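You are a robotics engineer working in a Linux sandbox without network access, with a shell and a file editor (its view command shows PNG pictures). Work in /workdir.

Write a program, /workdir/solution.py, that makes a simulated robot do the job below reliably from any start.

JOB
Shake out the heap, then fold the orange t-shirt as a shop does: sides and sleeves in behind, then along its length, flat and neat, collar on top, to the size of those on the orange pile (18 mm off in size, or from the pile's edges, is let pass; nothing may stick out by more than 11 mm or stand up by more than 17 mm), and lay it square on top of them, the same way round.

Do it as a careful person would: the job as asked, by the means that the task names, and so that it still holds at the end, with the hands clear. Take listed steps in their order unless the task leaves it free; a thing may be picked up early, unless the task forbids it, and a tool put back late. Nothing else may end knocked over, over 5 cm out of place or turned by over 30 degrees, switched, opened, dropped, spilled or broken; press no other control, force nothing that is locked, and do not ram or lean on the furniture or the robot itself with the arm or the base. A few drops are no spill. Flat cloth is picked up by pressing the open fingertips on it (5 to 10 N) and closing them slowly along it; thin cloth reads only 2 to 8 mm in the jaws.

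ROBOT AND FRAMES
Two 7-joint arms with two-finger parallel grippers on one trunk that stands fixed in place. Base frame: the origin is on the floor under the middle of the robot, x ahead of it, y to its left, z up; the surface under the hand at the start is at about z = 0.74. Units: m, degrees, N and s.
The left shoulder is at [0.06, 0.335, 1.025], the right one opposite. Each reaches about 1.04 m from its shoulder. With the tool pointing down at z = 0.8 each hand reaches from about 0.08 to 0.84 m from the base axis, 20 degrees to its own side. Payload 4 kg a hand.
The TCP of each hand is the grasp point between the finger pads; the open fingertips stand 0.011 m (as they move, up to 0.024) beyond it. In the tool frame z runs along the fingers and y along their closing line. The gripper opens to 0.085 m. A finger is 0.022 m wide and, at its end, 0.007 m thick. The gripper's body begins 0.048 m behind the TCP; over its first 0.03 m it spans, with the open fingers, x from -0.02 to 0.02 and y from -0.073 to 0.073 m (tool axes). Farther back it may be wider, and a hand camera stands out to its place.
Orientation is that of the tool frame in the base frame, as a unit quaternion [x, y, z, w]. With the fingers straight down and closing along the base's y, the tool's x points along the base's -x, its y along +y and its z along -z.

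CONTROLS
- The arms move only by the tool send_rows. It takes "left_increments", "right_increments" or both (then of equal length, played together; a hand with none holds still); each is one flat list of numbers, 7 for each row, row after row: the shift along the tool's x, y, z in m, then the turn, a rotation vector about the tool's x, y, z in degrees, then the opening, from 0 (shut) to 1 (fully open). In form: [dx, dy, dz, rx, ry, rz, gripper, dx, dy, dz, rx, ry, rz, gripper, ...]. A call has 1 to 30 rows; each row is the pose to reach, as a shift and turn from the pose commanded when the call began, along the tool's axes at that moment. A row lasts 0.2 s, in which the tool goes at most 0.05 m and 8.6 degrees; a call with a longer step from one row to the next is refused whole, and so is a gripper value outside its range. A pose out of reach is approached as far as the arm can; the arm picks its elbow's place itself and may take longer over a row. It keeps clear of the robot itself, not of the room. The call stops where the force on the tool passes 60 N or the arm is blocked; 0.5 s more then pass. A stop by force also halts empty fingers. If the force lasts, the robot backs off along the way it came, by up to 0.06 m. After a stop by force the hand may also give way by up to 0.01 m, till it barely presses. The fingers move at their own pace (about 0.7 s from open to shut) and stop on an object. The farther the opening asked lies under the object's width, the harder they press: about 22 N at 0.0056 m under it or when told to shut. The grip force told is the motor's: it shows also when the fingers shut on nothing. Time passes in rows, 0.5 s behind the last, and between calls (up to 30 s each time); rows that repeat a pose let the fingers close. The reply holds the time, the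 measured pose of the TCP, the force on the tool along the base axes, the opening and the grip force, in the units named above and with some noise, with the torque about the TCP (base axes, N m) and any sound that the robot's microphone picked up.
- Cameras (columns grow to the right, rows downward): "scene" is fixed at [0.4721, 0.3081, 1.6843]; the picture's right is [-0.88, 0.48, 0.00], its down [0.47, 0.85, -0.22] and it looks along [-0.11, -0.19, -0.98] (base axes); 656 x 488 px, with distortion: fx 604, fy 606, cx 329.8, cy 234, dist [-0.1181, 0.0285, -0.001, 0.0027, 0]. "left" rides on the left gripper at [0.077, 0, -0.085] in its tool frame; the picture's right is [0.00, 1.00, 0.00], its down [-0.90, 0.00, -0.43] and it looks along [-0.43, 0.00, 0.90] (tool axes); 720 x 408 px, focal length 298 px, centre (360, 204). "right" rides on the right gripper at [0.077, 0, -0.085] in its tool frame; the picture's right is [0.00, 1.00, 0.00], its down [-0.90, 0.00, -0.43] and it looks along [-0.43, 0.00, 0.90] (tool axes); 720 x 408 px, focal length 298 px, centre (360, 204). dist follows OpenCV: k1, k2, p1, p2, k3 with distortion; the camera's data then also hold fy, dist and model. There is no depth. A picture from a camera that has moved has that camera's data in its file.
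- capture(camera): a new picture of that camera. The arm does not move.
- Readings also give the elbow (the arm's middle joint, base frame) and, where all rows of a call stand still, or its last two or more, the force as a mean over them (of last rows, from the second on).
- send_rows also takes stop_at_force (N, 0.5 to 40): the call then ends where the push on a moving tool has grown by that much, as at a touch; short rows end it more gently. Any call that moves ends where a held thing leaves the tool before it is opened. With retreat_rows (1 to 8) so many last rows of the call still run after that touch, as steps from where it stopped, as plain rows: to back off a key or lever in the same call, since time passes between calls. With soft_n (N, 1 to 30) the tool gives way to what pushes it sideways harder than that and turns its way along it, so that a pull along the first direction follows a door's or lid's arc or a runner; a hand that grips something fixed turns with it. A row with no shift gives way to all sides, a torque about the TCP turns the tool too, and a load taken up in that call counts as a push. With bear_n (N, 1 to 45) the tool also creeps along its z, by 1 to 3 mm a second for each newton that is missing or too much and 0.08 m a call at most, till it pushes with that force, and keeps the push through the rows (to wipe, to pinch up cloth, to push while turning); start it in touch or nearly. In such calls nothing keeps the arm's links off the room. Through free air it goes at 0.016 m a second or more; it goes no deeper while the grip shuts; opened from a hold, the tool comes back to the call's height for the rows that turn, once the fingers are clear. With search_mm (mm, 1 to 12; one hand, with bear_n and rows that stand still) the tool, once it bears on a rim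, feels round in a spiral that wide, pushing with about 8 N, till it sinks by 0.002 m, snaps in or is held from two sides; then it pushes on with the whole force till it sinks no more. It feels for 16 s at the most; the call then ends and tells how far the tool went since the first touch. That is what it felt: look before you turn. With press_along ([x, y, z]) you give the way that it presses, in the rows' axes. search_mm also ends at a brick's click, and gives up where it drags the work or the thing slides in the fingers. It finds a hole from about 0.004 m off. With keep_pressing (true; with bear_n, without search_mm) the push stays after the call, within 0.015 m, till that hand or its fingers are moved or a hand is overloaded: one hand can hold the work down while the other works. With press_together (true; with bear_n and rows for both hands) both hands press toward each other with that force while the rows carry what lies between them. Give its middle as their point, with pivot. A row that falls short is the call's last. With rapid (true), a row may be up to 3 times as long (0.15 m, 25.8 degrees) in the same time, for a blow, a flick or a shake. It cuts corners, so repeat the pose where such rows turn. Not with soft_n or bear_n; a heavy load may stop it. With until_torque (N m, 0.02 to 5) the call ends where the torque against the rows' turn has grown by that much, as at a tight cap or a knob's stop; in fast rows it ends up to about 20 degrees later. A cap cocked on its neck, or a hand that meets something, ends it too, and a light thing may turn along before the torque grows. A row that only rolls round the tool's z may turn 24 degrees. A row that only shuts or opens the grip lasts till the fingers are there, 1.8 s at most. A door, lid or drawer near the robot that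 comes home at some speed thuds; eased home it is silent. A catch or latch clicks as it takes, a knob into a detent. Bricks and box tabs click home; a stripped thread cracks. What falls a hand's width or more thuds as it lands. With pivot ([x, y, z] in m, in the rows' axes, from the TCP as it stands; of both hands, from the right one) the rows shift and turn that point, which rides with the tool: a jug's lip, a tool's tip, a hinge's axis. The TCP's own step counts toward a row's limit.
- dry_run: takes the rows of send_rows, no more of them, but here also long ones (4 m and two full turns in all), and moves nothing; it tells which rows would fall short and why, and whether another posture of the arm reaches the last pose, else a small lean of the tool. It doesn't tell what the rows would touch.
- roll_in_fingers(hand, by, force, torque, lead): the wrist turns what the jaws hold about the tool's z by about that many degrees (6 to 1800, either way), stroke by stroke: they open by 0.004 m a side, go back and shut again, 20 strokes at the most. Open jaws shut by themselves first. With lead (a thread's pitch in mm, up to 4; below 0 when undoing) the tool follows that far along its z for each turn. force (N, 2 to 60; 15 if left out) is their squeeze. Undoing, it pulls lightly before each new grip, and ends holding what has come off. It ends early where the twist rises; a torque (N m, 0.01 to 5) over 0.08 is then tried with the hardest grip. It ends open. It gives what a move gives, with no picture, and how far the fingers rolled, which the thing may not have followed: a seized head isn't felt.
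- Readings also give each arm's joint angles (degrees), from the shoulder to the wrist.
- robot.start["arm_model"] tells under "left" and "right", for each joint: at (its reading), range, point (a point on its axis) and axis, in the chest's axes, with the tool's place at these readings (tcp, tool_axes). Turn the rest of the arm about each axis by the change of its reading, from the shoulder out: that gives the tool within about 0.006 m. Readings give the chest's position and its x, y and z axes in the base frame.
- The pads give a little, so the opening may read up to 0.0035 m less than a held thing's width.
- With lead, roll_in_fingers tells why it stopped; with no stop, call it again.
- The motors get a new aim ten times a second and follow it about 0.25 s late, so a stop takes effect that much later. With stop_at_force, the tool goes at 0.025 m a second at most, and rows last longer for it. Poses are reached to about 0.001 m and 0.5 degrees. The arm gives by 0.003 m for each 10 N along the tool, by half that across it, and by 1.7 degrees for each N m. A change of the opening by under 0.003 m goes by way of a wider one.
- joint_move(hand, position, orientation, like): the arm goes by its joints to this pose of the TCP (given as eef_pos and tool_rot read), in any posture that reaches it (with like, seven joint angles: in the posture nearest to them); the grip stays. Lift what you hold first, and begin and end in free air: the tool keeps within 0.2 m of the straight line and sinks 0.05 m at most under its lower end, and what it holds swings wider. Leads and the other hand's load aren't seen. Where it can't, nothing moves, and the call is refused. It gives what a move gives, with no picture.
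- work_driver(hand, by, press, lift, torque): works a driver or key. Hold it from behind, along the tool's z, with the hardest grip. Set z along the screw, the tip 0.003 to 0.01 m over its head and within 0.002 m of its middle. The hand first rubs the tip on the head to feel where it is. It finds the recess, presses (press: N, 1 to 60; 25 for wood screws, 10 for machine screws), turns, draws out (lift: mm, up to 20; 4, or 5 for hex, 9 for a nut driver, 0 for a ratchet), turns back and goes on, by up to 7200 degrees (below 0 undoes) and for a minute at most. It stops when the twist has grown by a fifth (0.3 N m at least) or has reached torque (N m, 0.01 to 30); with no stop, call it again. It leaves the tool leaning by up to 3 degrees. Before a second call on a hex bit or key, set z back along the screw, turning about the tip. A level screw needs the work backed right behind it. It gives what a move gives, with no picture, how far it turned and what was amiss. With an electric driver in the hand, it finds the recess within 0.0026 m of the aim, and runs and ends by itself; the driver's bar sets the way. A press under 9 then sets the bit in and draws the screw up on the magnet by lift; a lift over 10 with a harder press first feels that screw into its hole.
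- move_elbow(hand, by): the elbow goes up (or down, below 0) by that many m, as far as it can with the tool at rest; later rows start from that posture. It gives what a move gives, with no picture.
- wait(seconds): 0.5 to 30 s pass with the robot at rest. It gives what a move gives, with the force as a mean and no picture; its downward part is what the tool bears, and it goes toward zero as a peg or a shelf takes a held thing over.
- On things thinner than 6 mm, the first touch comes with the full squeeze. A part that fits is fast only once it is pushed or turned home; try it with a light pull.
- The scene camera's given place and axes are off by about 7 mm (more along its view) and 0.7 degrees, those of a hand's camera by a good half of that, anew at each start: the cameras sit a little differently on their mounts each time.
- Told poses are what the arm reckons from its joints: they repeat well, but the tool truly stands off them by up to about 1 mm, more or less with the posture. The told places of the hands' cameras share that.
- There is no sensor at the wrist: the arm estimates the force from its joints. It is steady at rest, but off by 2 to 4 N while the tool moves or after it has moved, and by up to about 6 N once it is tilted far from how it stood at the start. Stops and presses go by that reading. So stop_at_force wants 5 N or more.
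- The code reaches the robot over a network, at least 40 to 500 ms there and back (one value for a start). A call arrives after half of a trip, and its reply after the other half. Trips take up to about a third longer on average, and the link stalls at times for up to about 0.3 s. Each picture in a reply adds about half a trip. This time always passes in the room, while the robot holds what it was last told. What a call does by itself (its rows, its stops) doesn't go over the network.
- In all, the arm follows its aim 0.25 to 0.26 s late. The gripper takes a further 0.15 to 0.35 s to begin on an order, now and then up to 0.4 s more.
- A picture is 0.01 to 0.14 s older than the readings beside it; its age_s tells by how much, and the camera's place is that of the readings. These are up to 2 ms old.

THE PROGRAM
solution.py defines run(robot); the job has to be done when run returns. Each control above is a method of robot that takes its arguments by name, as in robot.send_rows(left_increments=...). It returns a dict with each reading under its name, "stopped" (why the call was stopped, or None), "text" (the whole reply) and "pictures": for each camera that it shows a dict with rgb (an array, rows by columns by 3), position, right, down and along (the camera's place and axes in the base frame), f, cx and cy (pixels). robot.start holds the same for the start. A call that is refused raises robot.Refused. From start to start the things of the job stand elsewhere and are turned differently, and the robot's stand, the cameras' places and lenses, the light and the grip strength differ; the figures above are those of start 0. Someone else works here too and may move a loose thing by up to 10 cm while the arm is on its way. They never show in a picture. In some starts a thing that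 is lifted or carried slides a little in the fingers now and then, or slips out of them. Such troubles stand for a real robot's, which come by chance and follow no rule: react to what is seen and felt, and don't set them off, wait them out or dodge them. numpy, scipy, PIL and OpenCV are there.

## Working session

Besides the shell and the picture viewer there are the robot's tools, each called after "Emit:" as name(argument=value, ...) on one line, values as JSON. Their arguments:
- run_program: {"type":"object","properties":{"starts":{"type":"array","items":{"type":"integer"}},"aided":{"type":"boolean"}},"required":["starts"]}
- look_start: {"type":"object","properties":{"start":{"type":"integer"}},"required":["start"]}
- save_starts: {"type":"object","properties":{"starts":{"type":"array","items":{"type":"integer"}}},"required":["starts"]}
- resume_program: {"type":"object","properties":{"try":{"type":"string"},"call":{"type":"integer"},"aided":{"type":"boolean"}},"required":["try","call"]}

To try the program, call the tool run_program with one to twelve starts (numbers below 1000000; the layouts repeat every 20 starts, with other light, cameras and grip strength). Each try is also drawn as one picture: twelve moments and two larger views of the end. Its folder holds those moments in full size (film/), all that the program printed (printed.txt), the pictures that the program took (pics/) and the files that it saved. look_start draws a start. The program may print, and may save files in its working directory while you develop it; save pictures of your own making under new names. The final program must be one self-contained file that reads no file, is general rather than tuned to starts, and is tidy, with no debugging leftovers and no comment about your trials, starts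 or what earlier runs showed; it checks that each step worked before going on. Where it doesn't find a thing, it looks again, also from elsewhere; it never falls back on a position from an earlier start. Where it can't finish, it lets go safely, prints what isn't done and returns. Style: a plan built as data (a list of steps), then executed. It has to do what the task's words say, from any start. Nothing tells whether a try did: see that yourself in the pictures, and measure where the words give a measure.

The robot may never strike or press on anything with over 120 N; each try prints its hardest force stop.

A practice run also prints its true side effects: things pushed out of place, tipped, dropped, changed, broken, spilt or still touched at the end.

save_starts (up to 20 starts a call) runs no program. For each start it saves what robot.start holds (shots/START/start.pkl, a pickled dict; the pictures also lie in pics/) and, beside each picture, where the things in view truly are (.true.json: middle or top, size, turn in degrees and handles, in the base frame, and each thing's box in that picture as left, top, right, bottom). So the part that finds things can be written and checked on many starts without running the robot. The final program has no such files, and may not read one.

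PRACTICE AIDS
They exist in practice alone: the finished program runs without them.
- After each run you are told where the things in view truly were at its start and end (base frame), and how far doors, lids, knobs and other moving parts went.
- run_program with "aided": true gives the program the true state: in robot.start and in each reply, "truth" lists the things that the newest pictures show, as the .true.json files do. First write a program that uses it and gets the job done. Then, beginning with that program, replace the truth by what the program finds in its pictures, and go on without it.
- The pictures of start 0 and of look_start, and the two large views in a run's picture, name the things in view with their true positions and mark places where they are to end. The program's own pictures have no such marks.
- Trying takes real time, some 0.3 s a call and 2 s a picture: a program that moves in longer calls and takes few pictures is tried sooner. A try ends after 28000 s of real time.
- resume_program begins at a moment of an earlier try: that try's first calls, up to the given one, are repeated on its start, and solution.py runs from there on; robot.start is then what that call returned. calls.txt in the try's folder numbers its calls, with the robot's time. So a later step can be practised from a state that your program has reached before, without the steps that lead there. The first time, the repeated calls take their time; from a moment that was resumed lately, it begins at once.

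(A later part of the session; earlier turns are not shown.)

View /workdir/tmp/all0.jpg

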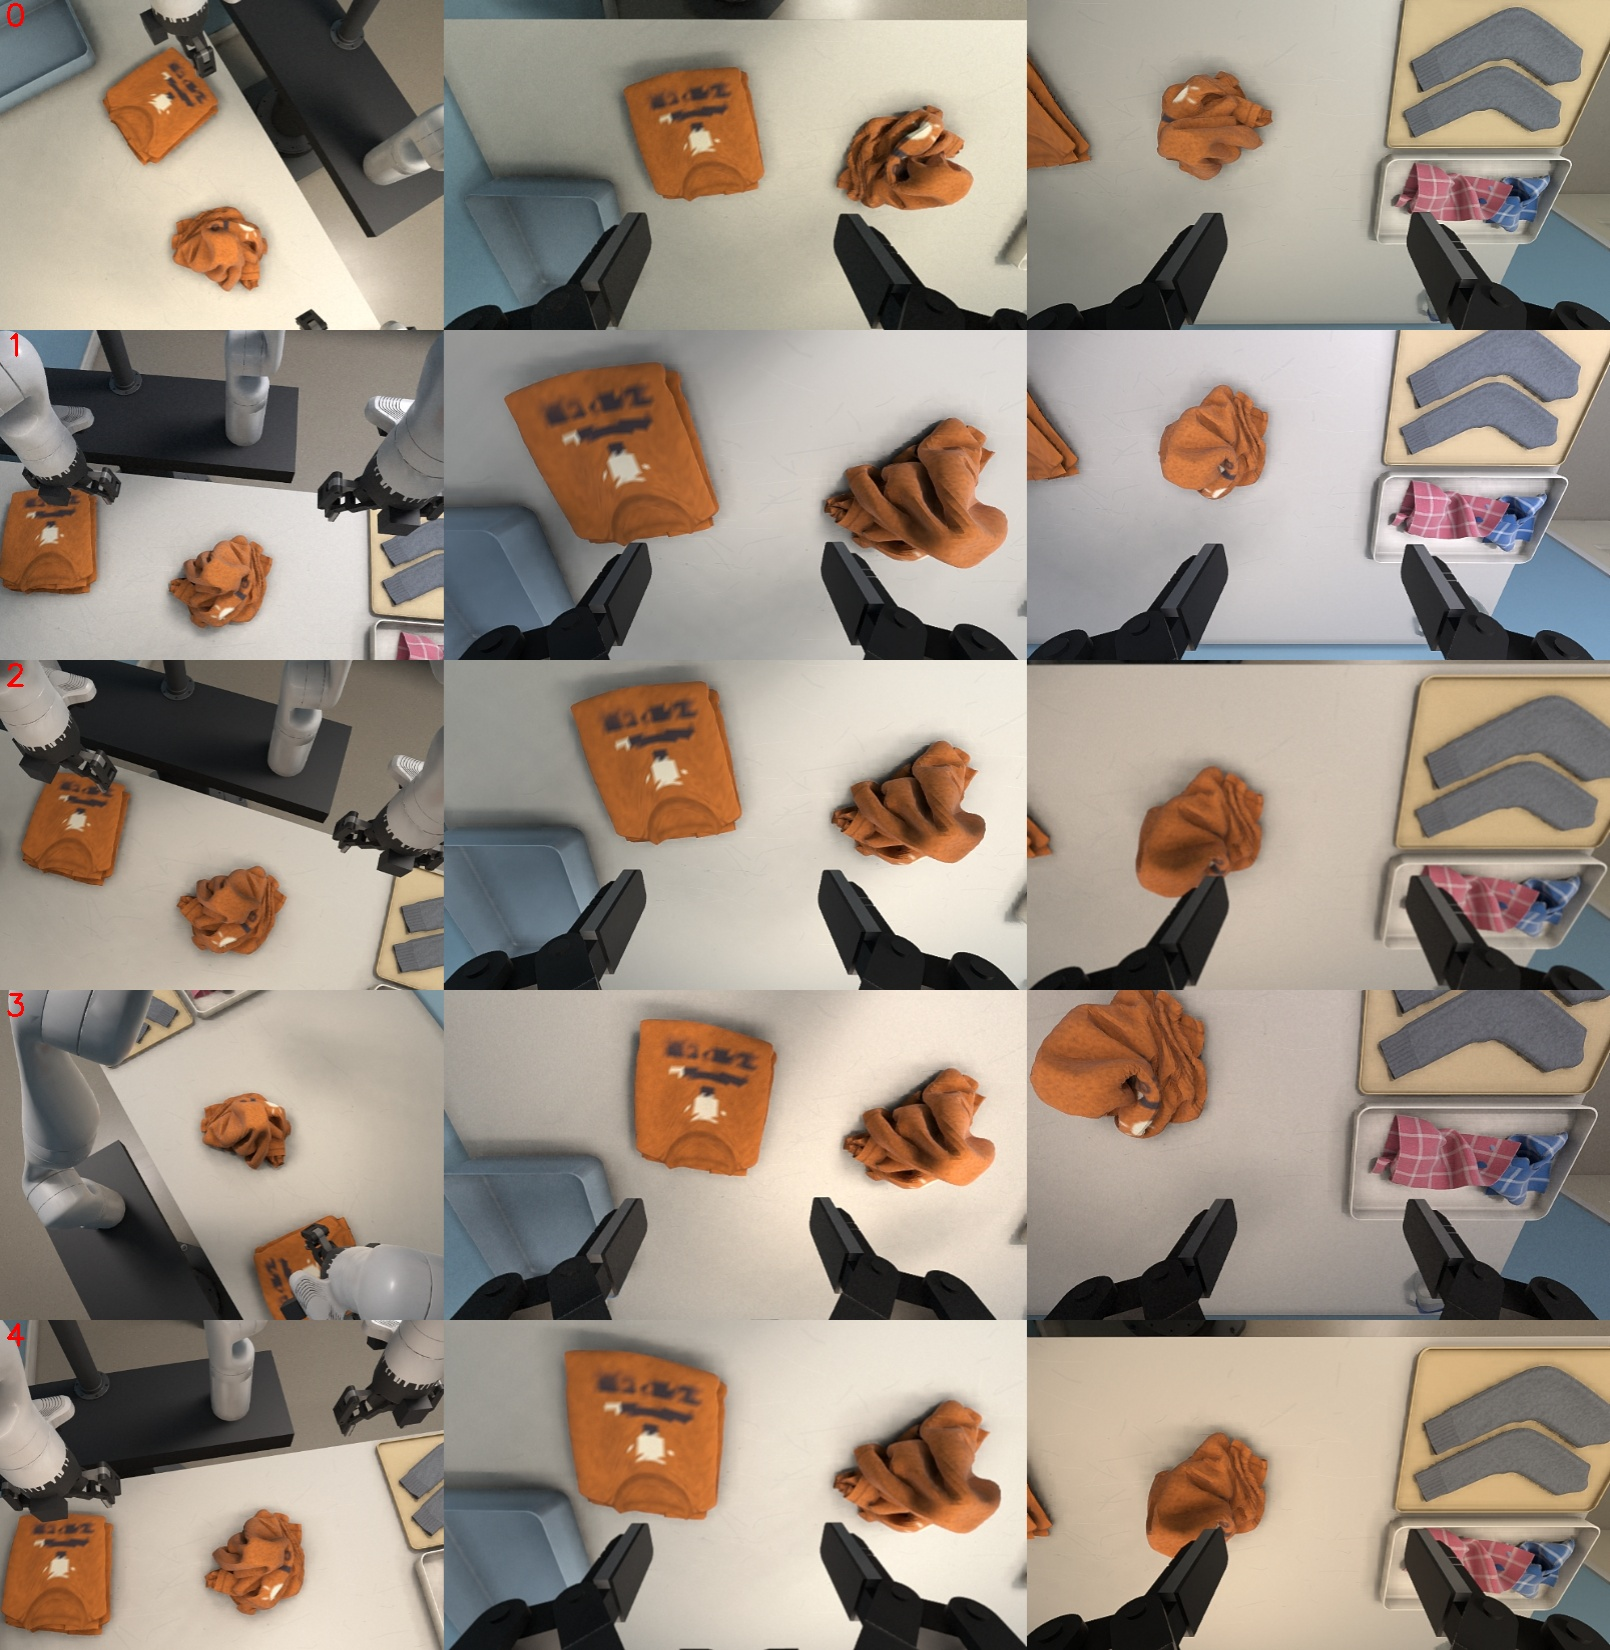

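View /workdir/tmp/all5.jpg

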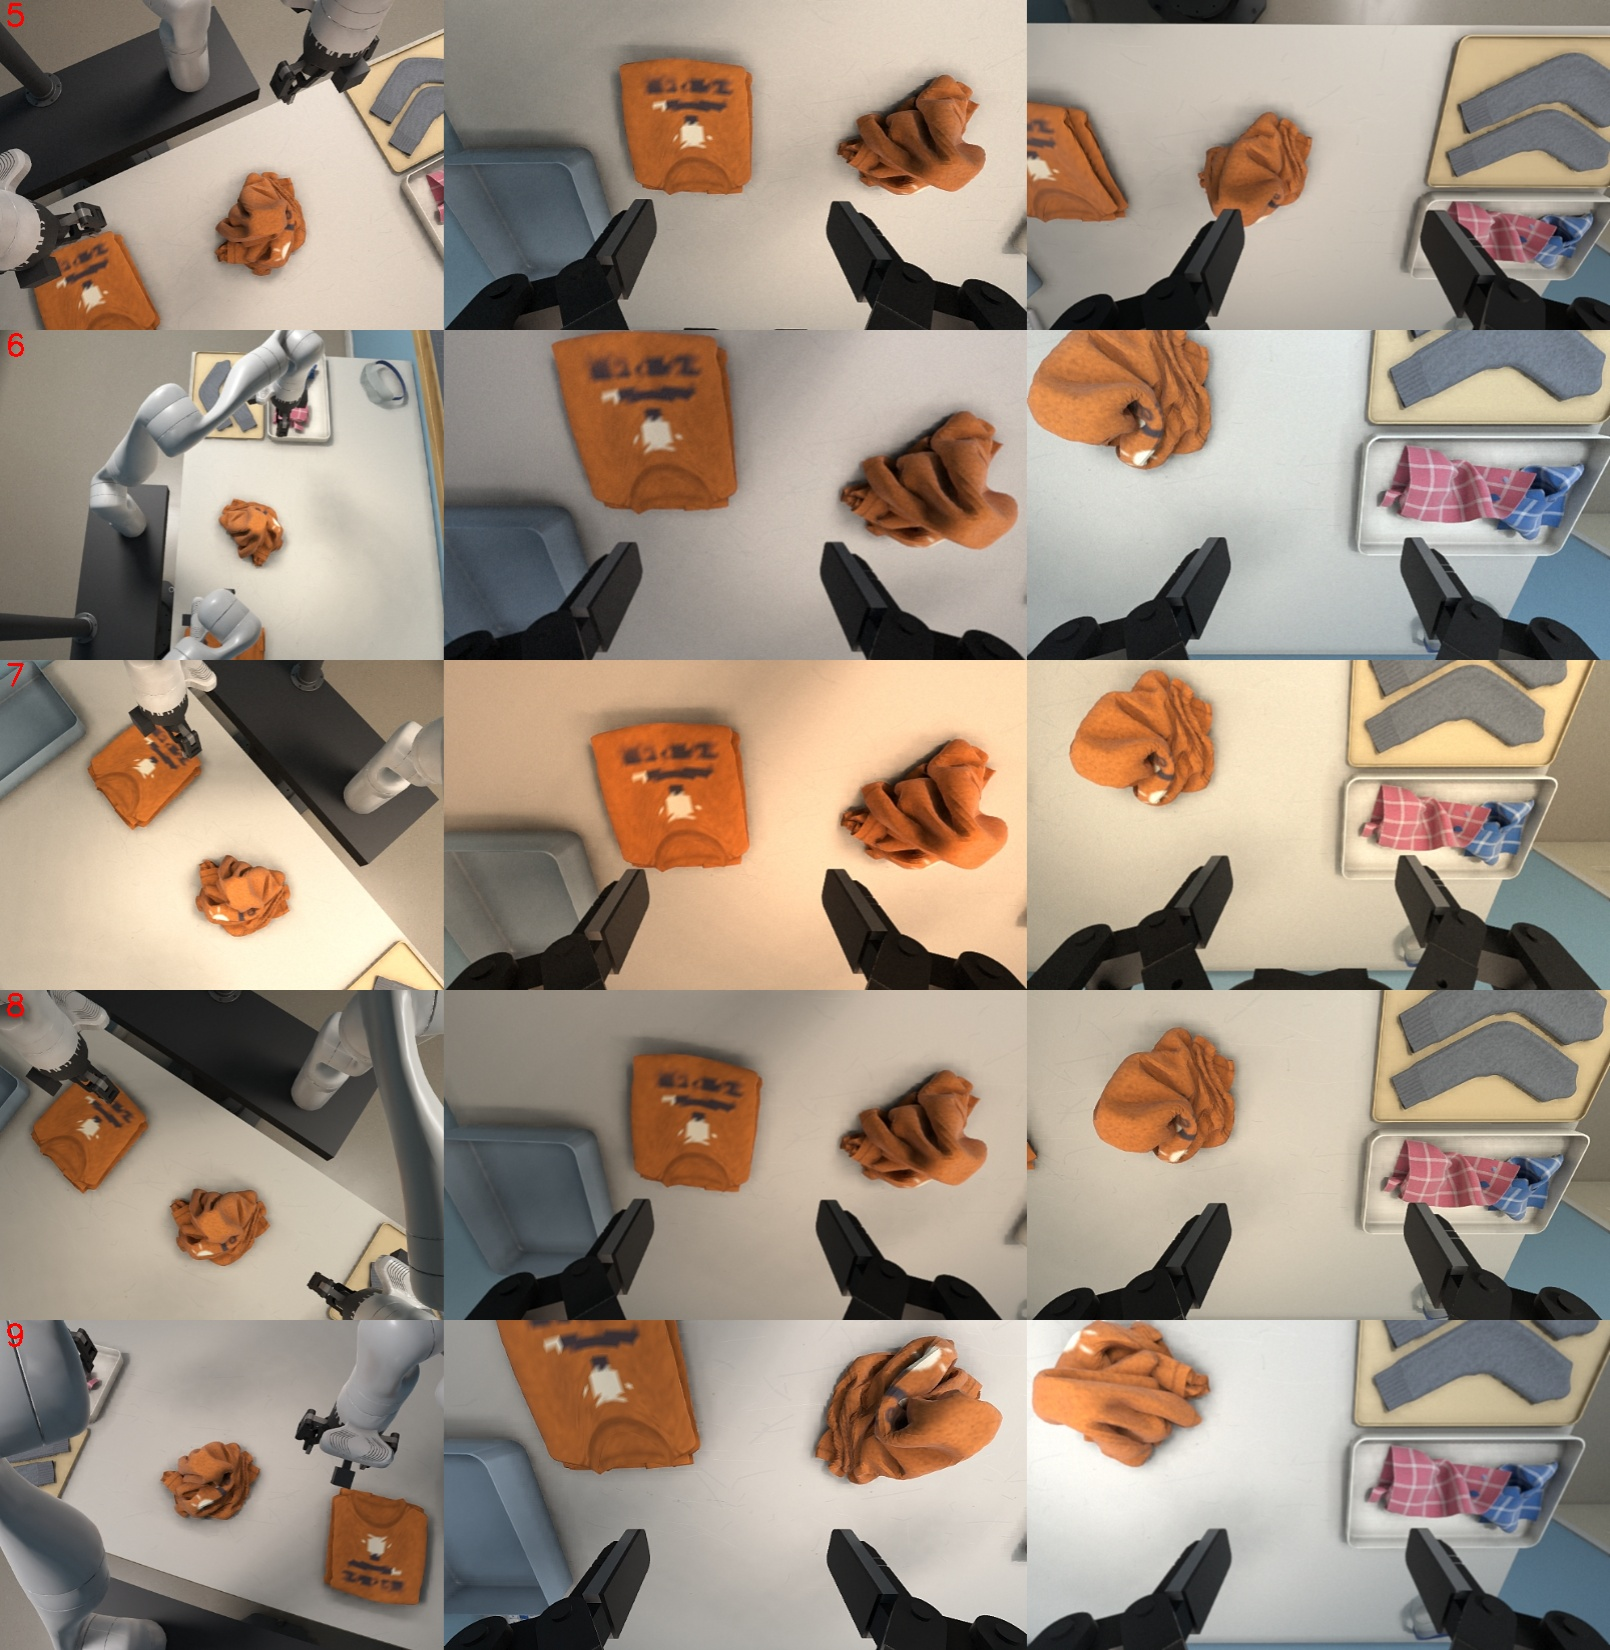

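View /workdir/tmp/all10.jpg

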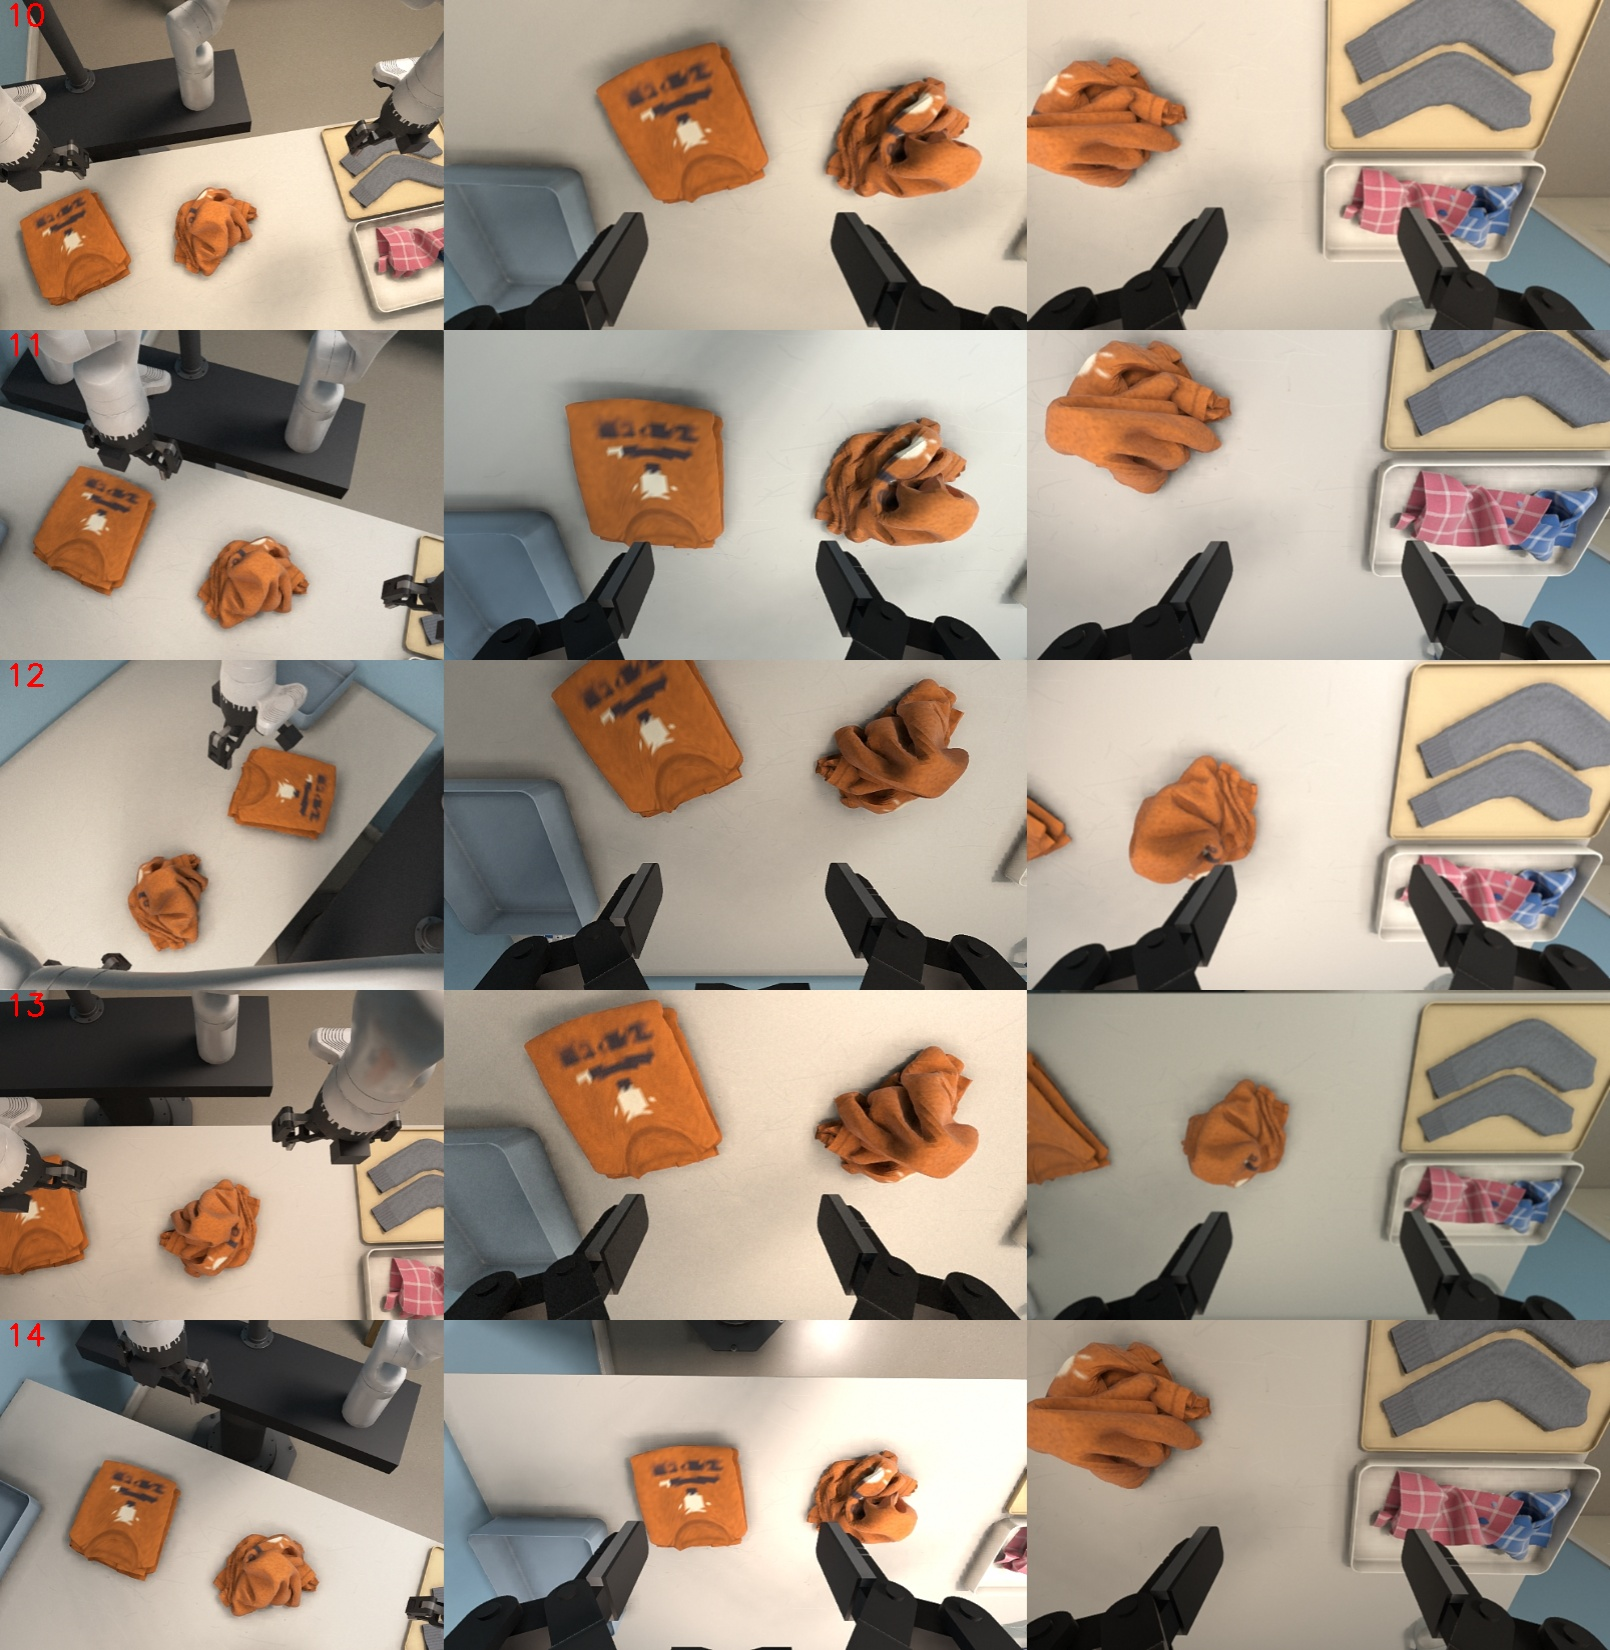

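View /workdir/tmp/all15.jpg

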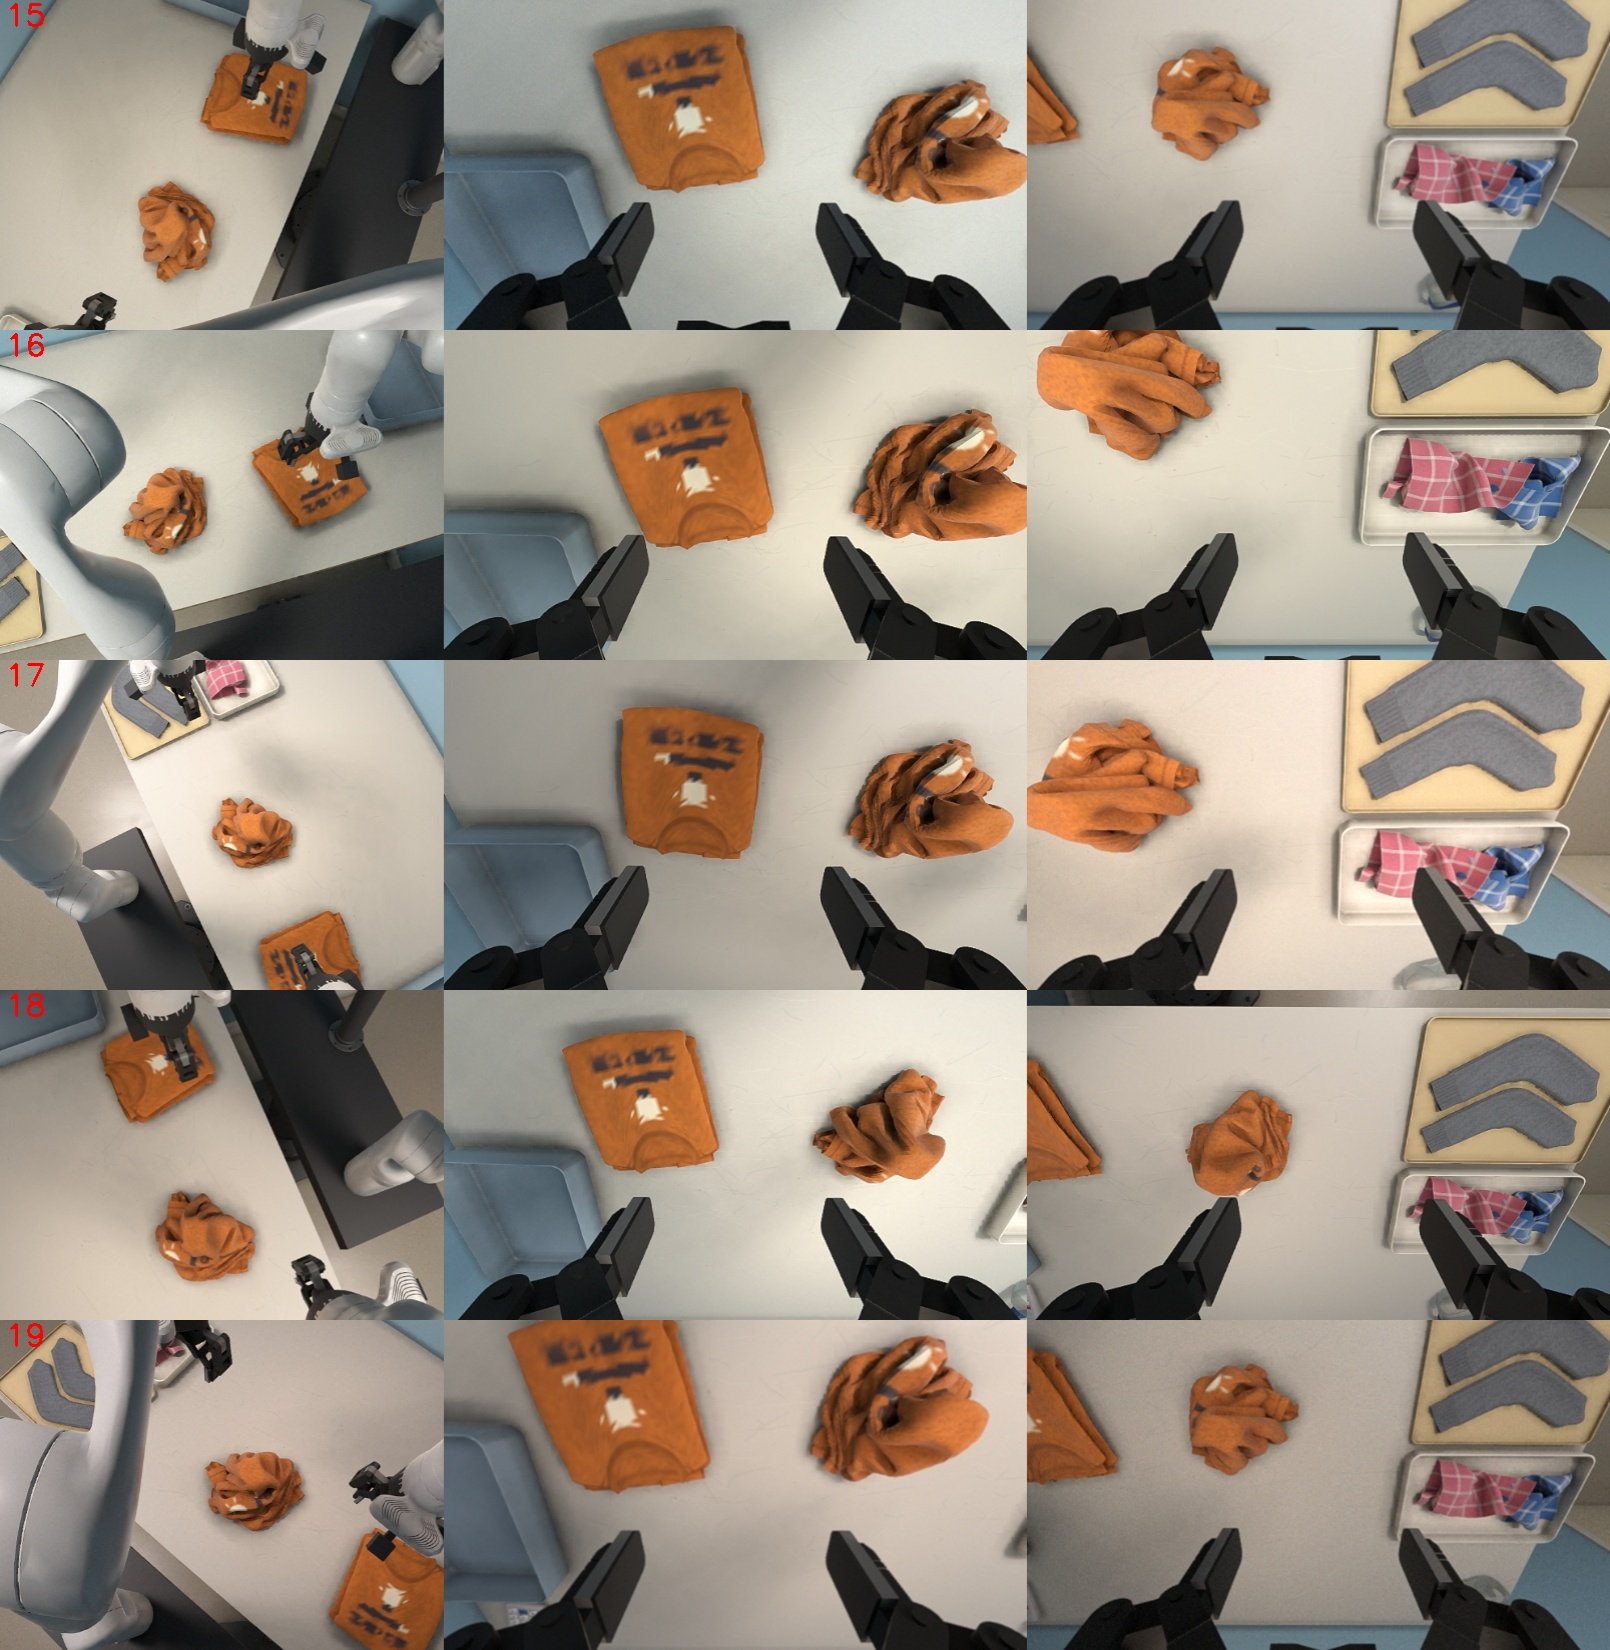

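```bash
cd /workdir; python3 -c "
import json,pickle,numpy as np
for i in range(20):
    s=pickle.load(open(f'shots/{i}/start.pkl','rb'))
    print(i,'L',s['left_eef_pos'],'R',s['right_eef_pos'],'cam',s['pictures']['scene']['position'],s['pictures']['scene']['along'],s['pictures']['scene']['f'],s['pictures']['scene']['rgb'].shape, s['pictures']['left']['f'],s['pictures']['left']['rgb'].shape,s['chest position'])
    seen=[]
    for c in ['scene','left','right']:
        for t in json.load(open(f'shots/{i}/pics/000_{c}.true.json'))['things']:
            k=(t['name'],t['centre'])
            if k in seen: continue
            seen.append(k)
            print('   ',t['name'],t['centre'],t.get('size'),t.get('yaw'),t.get('foot_top_z'),t.get('lies_open'),t.get('top_z'))
"
```

```text
0 L [0.4308, 0.5051, 1.1101] R [0.3766, 0.0101, 1.0921] cam [0.4721 0.3081 1.6843] [-0.1055 -0.1912 -0.9759] 604.0 (488, 656, 3) 298.3 (408, 720, 3) [0.0, -0.0001, 1.025]
    orange t-shirt [0.486, 0.308, 0.776] None None None 0.17 0.872
    folded orange t-shirt [0.448, -0.059, 0.771] [0.215, 0.244, 0.021] -80.0 [0.761, 0.781] None None
    folded orange t-shirt [0.459, -0.047, 0.75] [0.215, 0.244, 0.021] -82.0 [0.738, 0.762] None None
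1 L [0.4054, 0.5094, 1.1173] R [0.3691, 0.0731, 0.9875] cam [0.6094 0.3447 1.6217] [-0.3917 -0.047  -0.9189] 604.0 (488, 656, 3) 298.3 (408, 720, 3) [0.0001, -0.0001, 1.0246]
    orange t-shirt [0.444, 0.322, 0.776] None None None 0.17 0.872
    folded orange t-shirt [0.396, -0.075, 0.771] [0.215, 0.244, 0.021] -79.0 [0.761, 0.781] None None
    folded orange t-shirt [0.407, -0.063, 0.75] [0.215, 0.244, 0.021] -81.0 [0.738, 0.762] None None
2 L [0.3374, 0.5072, 1.0266] R [0.3743, 0.0376, 1.0514] cam [0.565  0.352  1.6096] [-0.344  -0.1236 -0.9308] 604.0 (488, 656, 3) 298.3 (408, 720, 3) [-0.0, -0.0, 1.0249]
    orange t-shirt [0.444, 0.322, 0.776] None None None 0.17 0.872
    folded orange t-shirt [0.383, -0.07, 0.771] [0.215, 0.244, 0.021] -80.0 [0.761, 0.781] None None
    folded orange t-shirt [0.395, -0.058, 0.75] [0.215, 0.244, 0.021] -83.0 [0.738, 0.762] None None
    grey school sock [0.312, 0.814, 0.748] None None None 1.0 0.756
    grey school sock [0.396, 0.814, 0.748] None None None 1.0 0.756
    sock tray [0.35, 0.813, 0.746] [0.35, 0.255, 0.012] -90.0 [0.74, 0.752] None None
    pink wiping cloth [0.575, 0.759, 0.766] None None None 0.24 0.826
3 L [0.4809, 0.5785, 1.0335] R [0.3762, 0.0084, 1.0589] cam [0.2701 0.1265 1.6897] [ 0.1185  0.1977 -0.9731] 604.0 (488, 656, 3) 298.3 (408, 720, 3) [-0.0001, 0.0, 1.0248]
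    orange t-shirt [0.444, 0.322, 0.776] None None None 0.17 0.872
    folded orange t-shirt [0.393, -0.039, 0.771] [0.215, 0.244, 0.021] -99.0 [0.761, 0.781] None None
    folded orange t-shirt [0.402, -0.044, 0.75] [0.215, 0.244, 0.021] -102.0 [0.738, 0.762] None None
    pink wiping cloth [0.576, 0.758, 0.766] None None None 0.24 0.826
    grey school sock [0.396, 0.814, 0.748] None None None 1.0 0.756
    washing tray [0.595, 0.813, 0.757] [0.355, 0.21, 0.035] -90.0 [0.74, 0.775] None None
    sock tray [0.35, 0.813, 0.746] [0.35, 0.255, 0.012] -90.0 [0.74, 0.752] None None
    grey school sock [0.312, 0.814, 0.748] None None None 1.0 0.756
    blue wiping cloth [0.595, 0.9, 0.762] None None None 0.24 0.798
4 L [0.3251, 0.5038, 1.0354] R [0.3731, 0.0457, 1.0181] cam [0.6091 0.2224 1.5822] [-0.3972  0.0704 -0.915 ] 604.0 (488, 656, 3) 298.3 (408, 720, 3) [-0.0001, 0.0, 1.0248]
    orange t-shirt [0.444, 0.322, 0.776] None None None 0.17 0.872
    folded orange t-shirt [0.399, -0.079, 0.771] [0.215, 0.244, 0.021] -98.0 [0.761, 0.781] None None
    folded orange t-shirt [0.408, -0.083, 0.75] [0.215, 0.244, 0.021] -100.0 [0.738, 0.762] None None
    grey school sock [0.312, 0.814, 0.748] None None None 1.0 0.756
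    grey school sock [0.396, 0.814, 0.748] None None None 1.0 0.756
    sock tray [0.35, 0.813, 0.746] [0.35, 0.255, 0.012] -90.0 [0.74, 0.752] None None
    pink wiping cloth [0.575, 0.759, 0.766] None None None 0.24 0.826
5 L [0.3161, 0.441, 1.0655] R [0.3752, 0.0273, 1.0698] cam [0.5014 0.2021 1.615 ] [-0.2463  0.1228 -0.9614] 604.0 (488, 656, 3) 298.3 (408, 720, 3) [0.0, -0.0001, 1.0248]
    orange t-shirt [0.444, 0.322, 0.776] None None None 0.17 0.872
    folded orange t-shirt [0.434, -0.054, 0.771] [0.215, 0.244, 0.021] -90.0 [0.761, 0.781] None None
    folded orange t-shirt [0.443, -0.051, 0.75] [0.215, 0.244, 0.021] -92.0 [0.738, 0.762] None None
6 L [0.4958, 0.5657, 1.03] R [0.3749, 0.0366, 1.0158] cam [0.3681 0.0299 2.0136] [-0.0095  0.3154 -0.9489] 604.0 (488, 656, 3) 298.3 (408, 720, 3) [-0.0001, -0.0001, 1.0247]
    orange t-shirt [0.444, 0.322, 0.776] None None None 0.17 0.872
    folded orange t-shirt [0.366, -0.069, 0.771] [0.215, 0.244, 0.021] -87.0 [0.761, 0.781] None None
    folded orange t-shirt [0.376, -0.063, 0.75] [0.215, 0.244, 0.021] -90.0 [0.738, 0.762] None None
    pink wiping cloth [0.575, 0.759, 0.766] None None None 0.24 0.826
    grey school sock [0.396, 0.814, 0.748] None None None 1.0 0.756
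    washing tray [0.595, 0.813, 0.757] [0.355, 0.21, 0.035] -90.0 [0.74, 0.775] None None
    sock tray [0.35, 0.813, 0.746] [0.35, 0.255, 0.012] -90.0 [0.74, 0.752] None None
    grey school sock [0.312, 0.814, 0.748] None None None 1.0 0.756
    blue wiping cloth [0.595, 0.9, 0.762] None None None 0.24 0.798
7 L [0.4627, 0.5849, 1.0749] R [0.3746, 0.0309, 1.031] cam [0.4929 0.3312 1.7035] [-0.1481 -0.1796 -0.9725] 604.0 (488, 656, 3) 298.3 (408, 720, 3) [-0.0001, 0.0002, 1.025]
    orange t-shirt [0.444, 0.322, 0.776] None None None 0.17 0.872
    folded orange t-shirt [0.433, -0.058, 0.771] [0.215, 0.244, 0.021] -85.0 [0.761, 0.781] None None
    folded orange t-shirt [0.445, -0.05, 0.75] [0.215, 0.244, 0.021] -88.0 [0.738, 0.762] None None
    pink wiping cloth [0.575, 0.759, 0.766] None None None 0.24 0.826
    grey school sock [0.396, 0.814, 0.748] None None None 1.0 0.756
    sock tray [0.35, 0.813, 0.746] [0.35, 0.255, 0.012] -90.0 [0.74, 0.752] None None
    washing tray [0.595, 0.813, 0.757] [0.355, 0.21, 0.035] -90.0 [0.74, 0.775] None None
    grey school sock [0.312, 0.814, 0.748] None None None 1.0 0.756
8 L [0.4311, 0.5494, 1.055] R [0.3759, 0.0158, 1.0666] cam [0.4347 0.3114 1.6874] [-0.1425 -0.0985 -0.9849] 604.0 (488, 656, 3) 298.3 (408, 720, 3) [0.0, 0.0002, 1.0249]
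    orange t-shirt [0.444, 0.322, 0.776] None None None 0.17 0.872
    folded orange t-shirt [0.435, -0.053, 0.771] [0.215, 0.244, 0.021] -96.0 [0.761, 0.781] None None
    folded orange t-shirt [0.444, -0.056, 0.75] [0.215, 0.244, 0.021] -99.0 [0.738, 0.762] None None
    pink wiping cloth [0.575, 0.759, 0.766] None None None 0.24 0.826
    grey school sock [0.396, 0.814, 0.748] None None None 1.0 0.756
    sock tray [0.35, 0.813, 0.746] [0.35, 0.255, 0.012] -90.0 [0.74, 0.752] None None
    grey school sock [0.312, 0.814, 0.748] None None None 1.0 0.756
    washing tray [0.595, 0.813, 0.757] [0.355, 0.21, 0.035] -90.0 [0.74, 0.775] None None
9 L [0.4728, 0.5821, 1.0502] R [0.452, 0.0845, 1.0265] cam [0.1428 0.1749 1.6387] [ 0.3212  0.1029 -0.9414] 604.0 (488, 656, 3) 298.3 (408, 720, 3) [0.0, -0.0, 1.0247]
    orange t-shirt [0.436, 0.308, 0.776] None None None 0.17 0.872
    folded orange t-shirt [0.399, -0.084, 0.771] [0.215, 0.244, 0.021] -84.0 [0.761, 0.781] None None
    folded orange t-shirt [0.411, -0.076, 0.75] [0.215, 0.244, 0.021] -87.0 [0.738, 0.762] None None
    pink wiping cloth [0.575, 0.759, 0.766] None None None 0.24 0.826
    grey school sock [0.396, 0.814, 0.748] None None None 1.0 0.756
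    washing tray [0.595, 0.813, 0.757] [0.355, 0.21, 0.035] -90.0 [0.74, 0.775] None None
    sock tray [0.35, 0.813, 0.746] [0.35, 0.255, 0.012] -90.0 [0.74, 0.752] None None
    grey school sock [0.312, 0.814, 0.748] None None None 1.0 0.756
    blue wiping cloth [0.595, 0.9, 0.762] None None None 0.24 0.798
10 L [0.4052, 0.6226, 1.0331] R [0.3723, 0.0513, 1.0557] cam [0.6329 0.2851 1.6362] [-0.3919  0.0662 -0.9176] 550.4 (488, 656, 3) 298.3 (408, 720, 3) [0.0001, 0.0, 1.0249]
    orange t-shirt [0.436, 0.308, 0.776] None None None 0.17 0.872
    folded orange t-shirt [0.421, -0.026, 0.771] [0.215, 0.244, 0.021] -70.0 [0.761, 0.781] None None
    folded orange t-shirt [0.43, -0.014, 0.75] [0.215, 0.244, 0.021] -73.0 [0.738, 0.762] None None
    grey school sock [0.396, 0.814, 0.748] None None None 1.0 0.756
    pink wiping cloth [0.576, 0.758, 0.766] None None None 0.24 0.826
    sock tray [0.35, 0.813, 0.746] [0.35, 0.255, 0.012] -90.0 [0.74, 0.752] None None
    grey school sock [0.312, 0.814, 0.748] None None None 1.0 0.756
    washing tray [0.595, 0.813, 0.757] [0.355, 0.21, 0.035] -90.0 [0.74, 0.775] None None
    blue wiping cloth [0.595, 0.9, 0.762] None None None 0.24 0.798
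11 L [0.4607, 0.5417, 1.0154] R [0.3685, 0.0743, 1.01] cam [0.6207 0.2758 1.6057] [-0.3929 -0.1249 -0.911 ] 604.0 (488, 656, 3) 298.3 (408, 720, 3) [-0.0002, 0.0, 1.0249]
    orange t-shirt [0.436, 0.308, 0.776] None None None 0.17 0.872
    folded orange t-shirt [0.429, -0.049, 0.771] [0.215, 0.244, 0.021] -92.0 [0.761, 0.781] None None
    folded orange t-shirt [0.438, -0.048, 0.75] [0.215, 0.244, 0.021] -95.0 [0.738, 0.762] None None
    pink wiping cloth [0.576, 0.758, 0.766] None None None 0.24 0.826
    grey school sock [0.396, 0.814, 0.748] None None None 1.0 0.756
    sock tray [0.35, 0.813, 0.746] [0.35, 0.255, 0.012] -90.0 [0.74, 0.752] None None
    grey school sock [0.312, 0.814, 0.748] None None None 1.0 0.756
    washing tray [0.595, 0.813, 0.757] [0.355, 0.21, 0.035] -90.0 [0.74, 0.775] None None
12 L [0.3512, 0.5206, 1.0299] R [0.4535, 0.0748, 1.07] cam [0.223  0.387  1.6514] [ 0.2622 -0.2928 -0.9195] 604.0 (488, 656, 3) 298.3 (408, 720, 3) [0.0001, 0.0001, 1.0249]
    orange t-shirt [0.444, 0.322, 0.776] None None None 0.17 0.872
    folded orange t-shirt [0.414, -0.054, 0.771] [0.215, 0.244, 0.021] -63.0 [0.761, 0.781] None None
    folded orange t-shirt [0.42, -0.045, 0.75] [0.215, 0.244, 0.021] -66.0 [0.738, 0.762] None None
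    grey school sock [0.312, 0.814, 0.748] None None None 1.0 0.756
    grey school sock [0.396, 0.814, 0.748] None None None 1.0 0.756
    sock tray [0.35, 0.813, 0.746] [0.35, 0.255, 0.012] -90.0 [0.74, 0.752] None None
    pink wiping cloth [0.576, 0.758, 0.766] None None None 0.24 0.826
13 L [0.4093, 0.4747, 1.1008] R [0.4535, 0.0768, 1.0301] cam [0.5703 0.3369 1.6163] [-0.2887  0.0032 -0.9574] 604.0 (488, 656, 3) 298.3 (408, 720, 3) [0.0, -0.0, 1.0249]
    orange t-shirt [0.494, 0.322, 0.776] None None None 0.17 0.872
    folded orange t-shirt [0.463, -0.072, 0.771] [0.215, 0.244, 0.021] -73.0 [0.761, 0.781] None None
    folded orange t-shirt [0.473, -0.059, 0.75] [0.215, 0.244, 0.021] -76.0 [0.738, 0.762] None None
14 L [0.5407, 0.5232, 1.0222] R [0.3762, -0.0048, 1.1071] cam [0.6644 0.2252 1.6646] [-0.3082 -0.1328 -0.942 ] 604.0 (488, 656, 3) 298.3 (408, 720, 3) [-0.0001, 0.0001, 1.0248]
    orange t-shirt [0.536, 0.258, 0.776] None None None 0.17 0.872
    pink wiping cloth [0.676, 0.708, 0.766] None None None 0.24 0.826
    grey school sock [0.496, 0.764, 0.748] None None None 1.0 0.756
    sock tray [0.45, 0.763, 0.746] [0.35, 0.255, 0.012] -90.0 [0.74, 0.752] None None
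    grey school sock [0.412, 0.764, 0.748] None None None 1.0 0.756
    folded orange t-shirt [0.543, -0.087, 0.771] [0.215, 0.244, 0.021] -84.0 [0.761, 0.781] None None
    washing tray [0.695, 0.763, 0.757] [0.355, 0.21, 0.035] -90.0 [0.74, 0.775] None None
    folded orange t-shirt [0.555, -0.078, 0.75] [0.215, 0.244, 0.021] -86.0 [0.738, 0.762] None None
    blue wiping cloth [0.695, 0.85, 0.762] None None None 0.24 0.798
15 L [0.4172, 0.5153, 1.1088] R [0.3765, 0.0011, 1.0268] cam [0.2896 0.348  1.6998] [ 0.1207 -0.2618 -0.9575] 604.0 (488, 656, 3) 298.3 (408, 720, 3) [-0.0001, -0.0001, 1.0248]
    orange t-shirt [0.436, 0.308, 0.776] None None None 0.17 0.872
    folded orange t-shirt [0.394, -0.072, 0.771] [0.215, 0.244, 0.021] -79.0 [0.761, 0.781] None None
    folded orange t-shirt [0.405, -0.059, 0.75] [0.215, 0.244, 0.021] -82.0 [0.738, 0.762] None None
    pink wiping cloth [0.575, 0.759, 0.766] None None None 0.24 0.826
16 L [0.5023, 0.5611, 1.0407] R [0.3759, 0.0162, 1.0145] cam [0.0955 0.253  1.66  ] [ 0.364  -0.0952 -0.9265] 604.0 (488, 656, 3) 298.3 (408, 720, 3) [-0.0, 0.0001, 1.0249]
    orange t-shirt [0.436, 0.308, 0.776] None None None 0.17 0.872
    folded orange t-shirt [0.437, -0.046, 0.771] [0.215, 0.244, 0.021] -77.0 [0.761, 0.781] None None
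    folded orange t-shirt [0.447, -0.033, 0.75] [0.215, 0.244, 0.021] -80.0 [0.738, 0.762] None None
    pink wiping cloth [0.575, 0.759, 0.766] None None None 0.24 0.826
    grey school sock [0.396, 0.814, 0.748] None None None 1.0 0.756
    washing tray [0.595, 0.813, 0.757] [0.355, 0.21, 0.035] -90.0 [0.74, 0.775] None None
    sock tray [0.35, 0.813, 0.746] [0.35, 0.255, 0.012] -90.0 [0.74, 0.752] None None
    grey school sock [0.312, 0.814, 0.748] None None None 1.0 0.756
    blue wiping cloth [0.595, 0.9, 0.762] None None None 0.24 0.798
17 L [0.4021, 0.6035, 1.024] R [0.3764, 0.0057, 1.0484] cam [0.3225 0.2417 1.7082] [ 0.0697  0.1389 -0.9879] 534.7 (488, 656, 3) 298.3 (408, 720, 3) [0.0001, 0.0001, 1.0249]
    orange t-shirt [0.436, 0.308, 0.776] None None None 0.17 0.872
    folded orange t-shirt [0.418, -0.062, 0.771] [0.215, 0.244, 0.021] -96.0 [0.761, 0.781] None None
    folded orange t-shirt [0.427, -0.065, 0.75] [0.215, 0.244, 0.021] -99.0 [0.738, 0.762] None None
    grey school sock [0.396, 0.814, 0.748] None None None 1.0 0.756
    pink wiping cloth [0.576, 0.758, 0.766] None None None 0.24 0.826
    grey school sock [0.312, 0.814, 0.748] None None None 1.0 0.756
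    sock tray [0.35, 0.813, 0.746] [0.35, 0.255, 0.012] -90.0 [0.74, 0.752] None None
    washing tray [0.595, 0.813, 0.757] [0.355, 0.21, 0.035] -90.0 [0.74, 0.775] None None
    blue wiping cloth [0.595, 0.9, 0.762] None None None 0.24 0.798
18 L [0.3301, 0.4786, 1.1004] R [0.3711, 0.0612, 1.0843] cam [0.414  0.3624 1.6404] [-0.091  -0.2319 -0.9685] 604.0 (488, 656, 3) 298.3 (408, 720, 3) [-0.0, 0.0001, 1.0249]
    orange t-shirt [0.444, 0.322, 0.776] None None None 0.17 0.872
    folded orange t-shirt [0.402, -0.089, 0.771] [0.215, 0.244, 0.021] -81.0 [0.761, 0.781] None None
    folded orange t-shirt [0.413, -0.077, 0.75] [0.215, 0.244, 0.021] -84.0 [0.738, 0.762] None None
19 L [0.4278, 0.4581, 1.1179] R [0.4508, 0.09, 1.0352] cam [0.1882 0.1867 1.6341] [ 0.2406  0.2007 -0.9496] 603.0 (488, 656, 3) 298.3 (408, 720, 3) [0.0001, -0.0001, 1.0248]
    orange t-shirt [0.436, 0.308, 0.776] None None None 0.17 0.872
    folded orange t-shirt [0.436, -0.069, 0.771] [0.215, 0.244, 0.021] -80.0 [0.761, 0.781] None None
    folded orange t-shirt [0.447, -0.057, 0.75] [0.215, 0.244, 0.021] -83.0 [0.738, 0.762] None None
```

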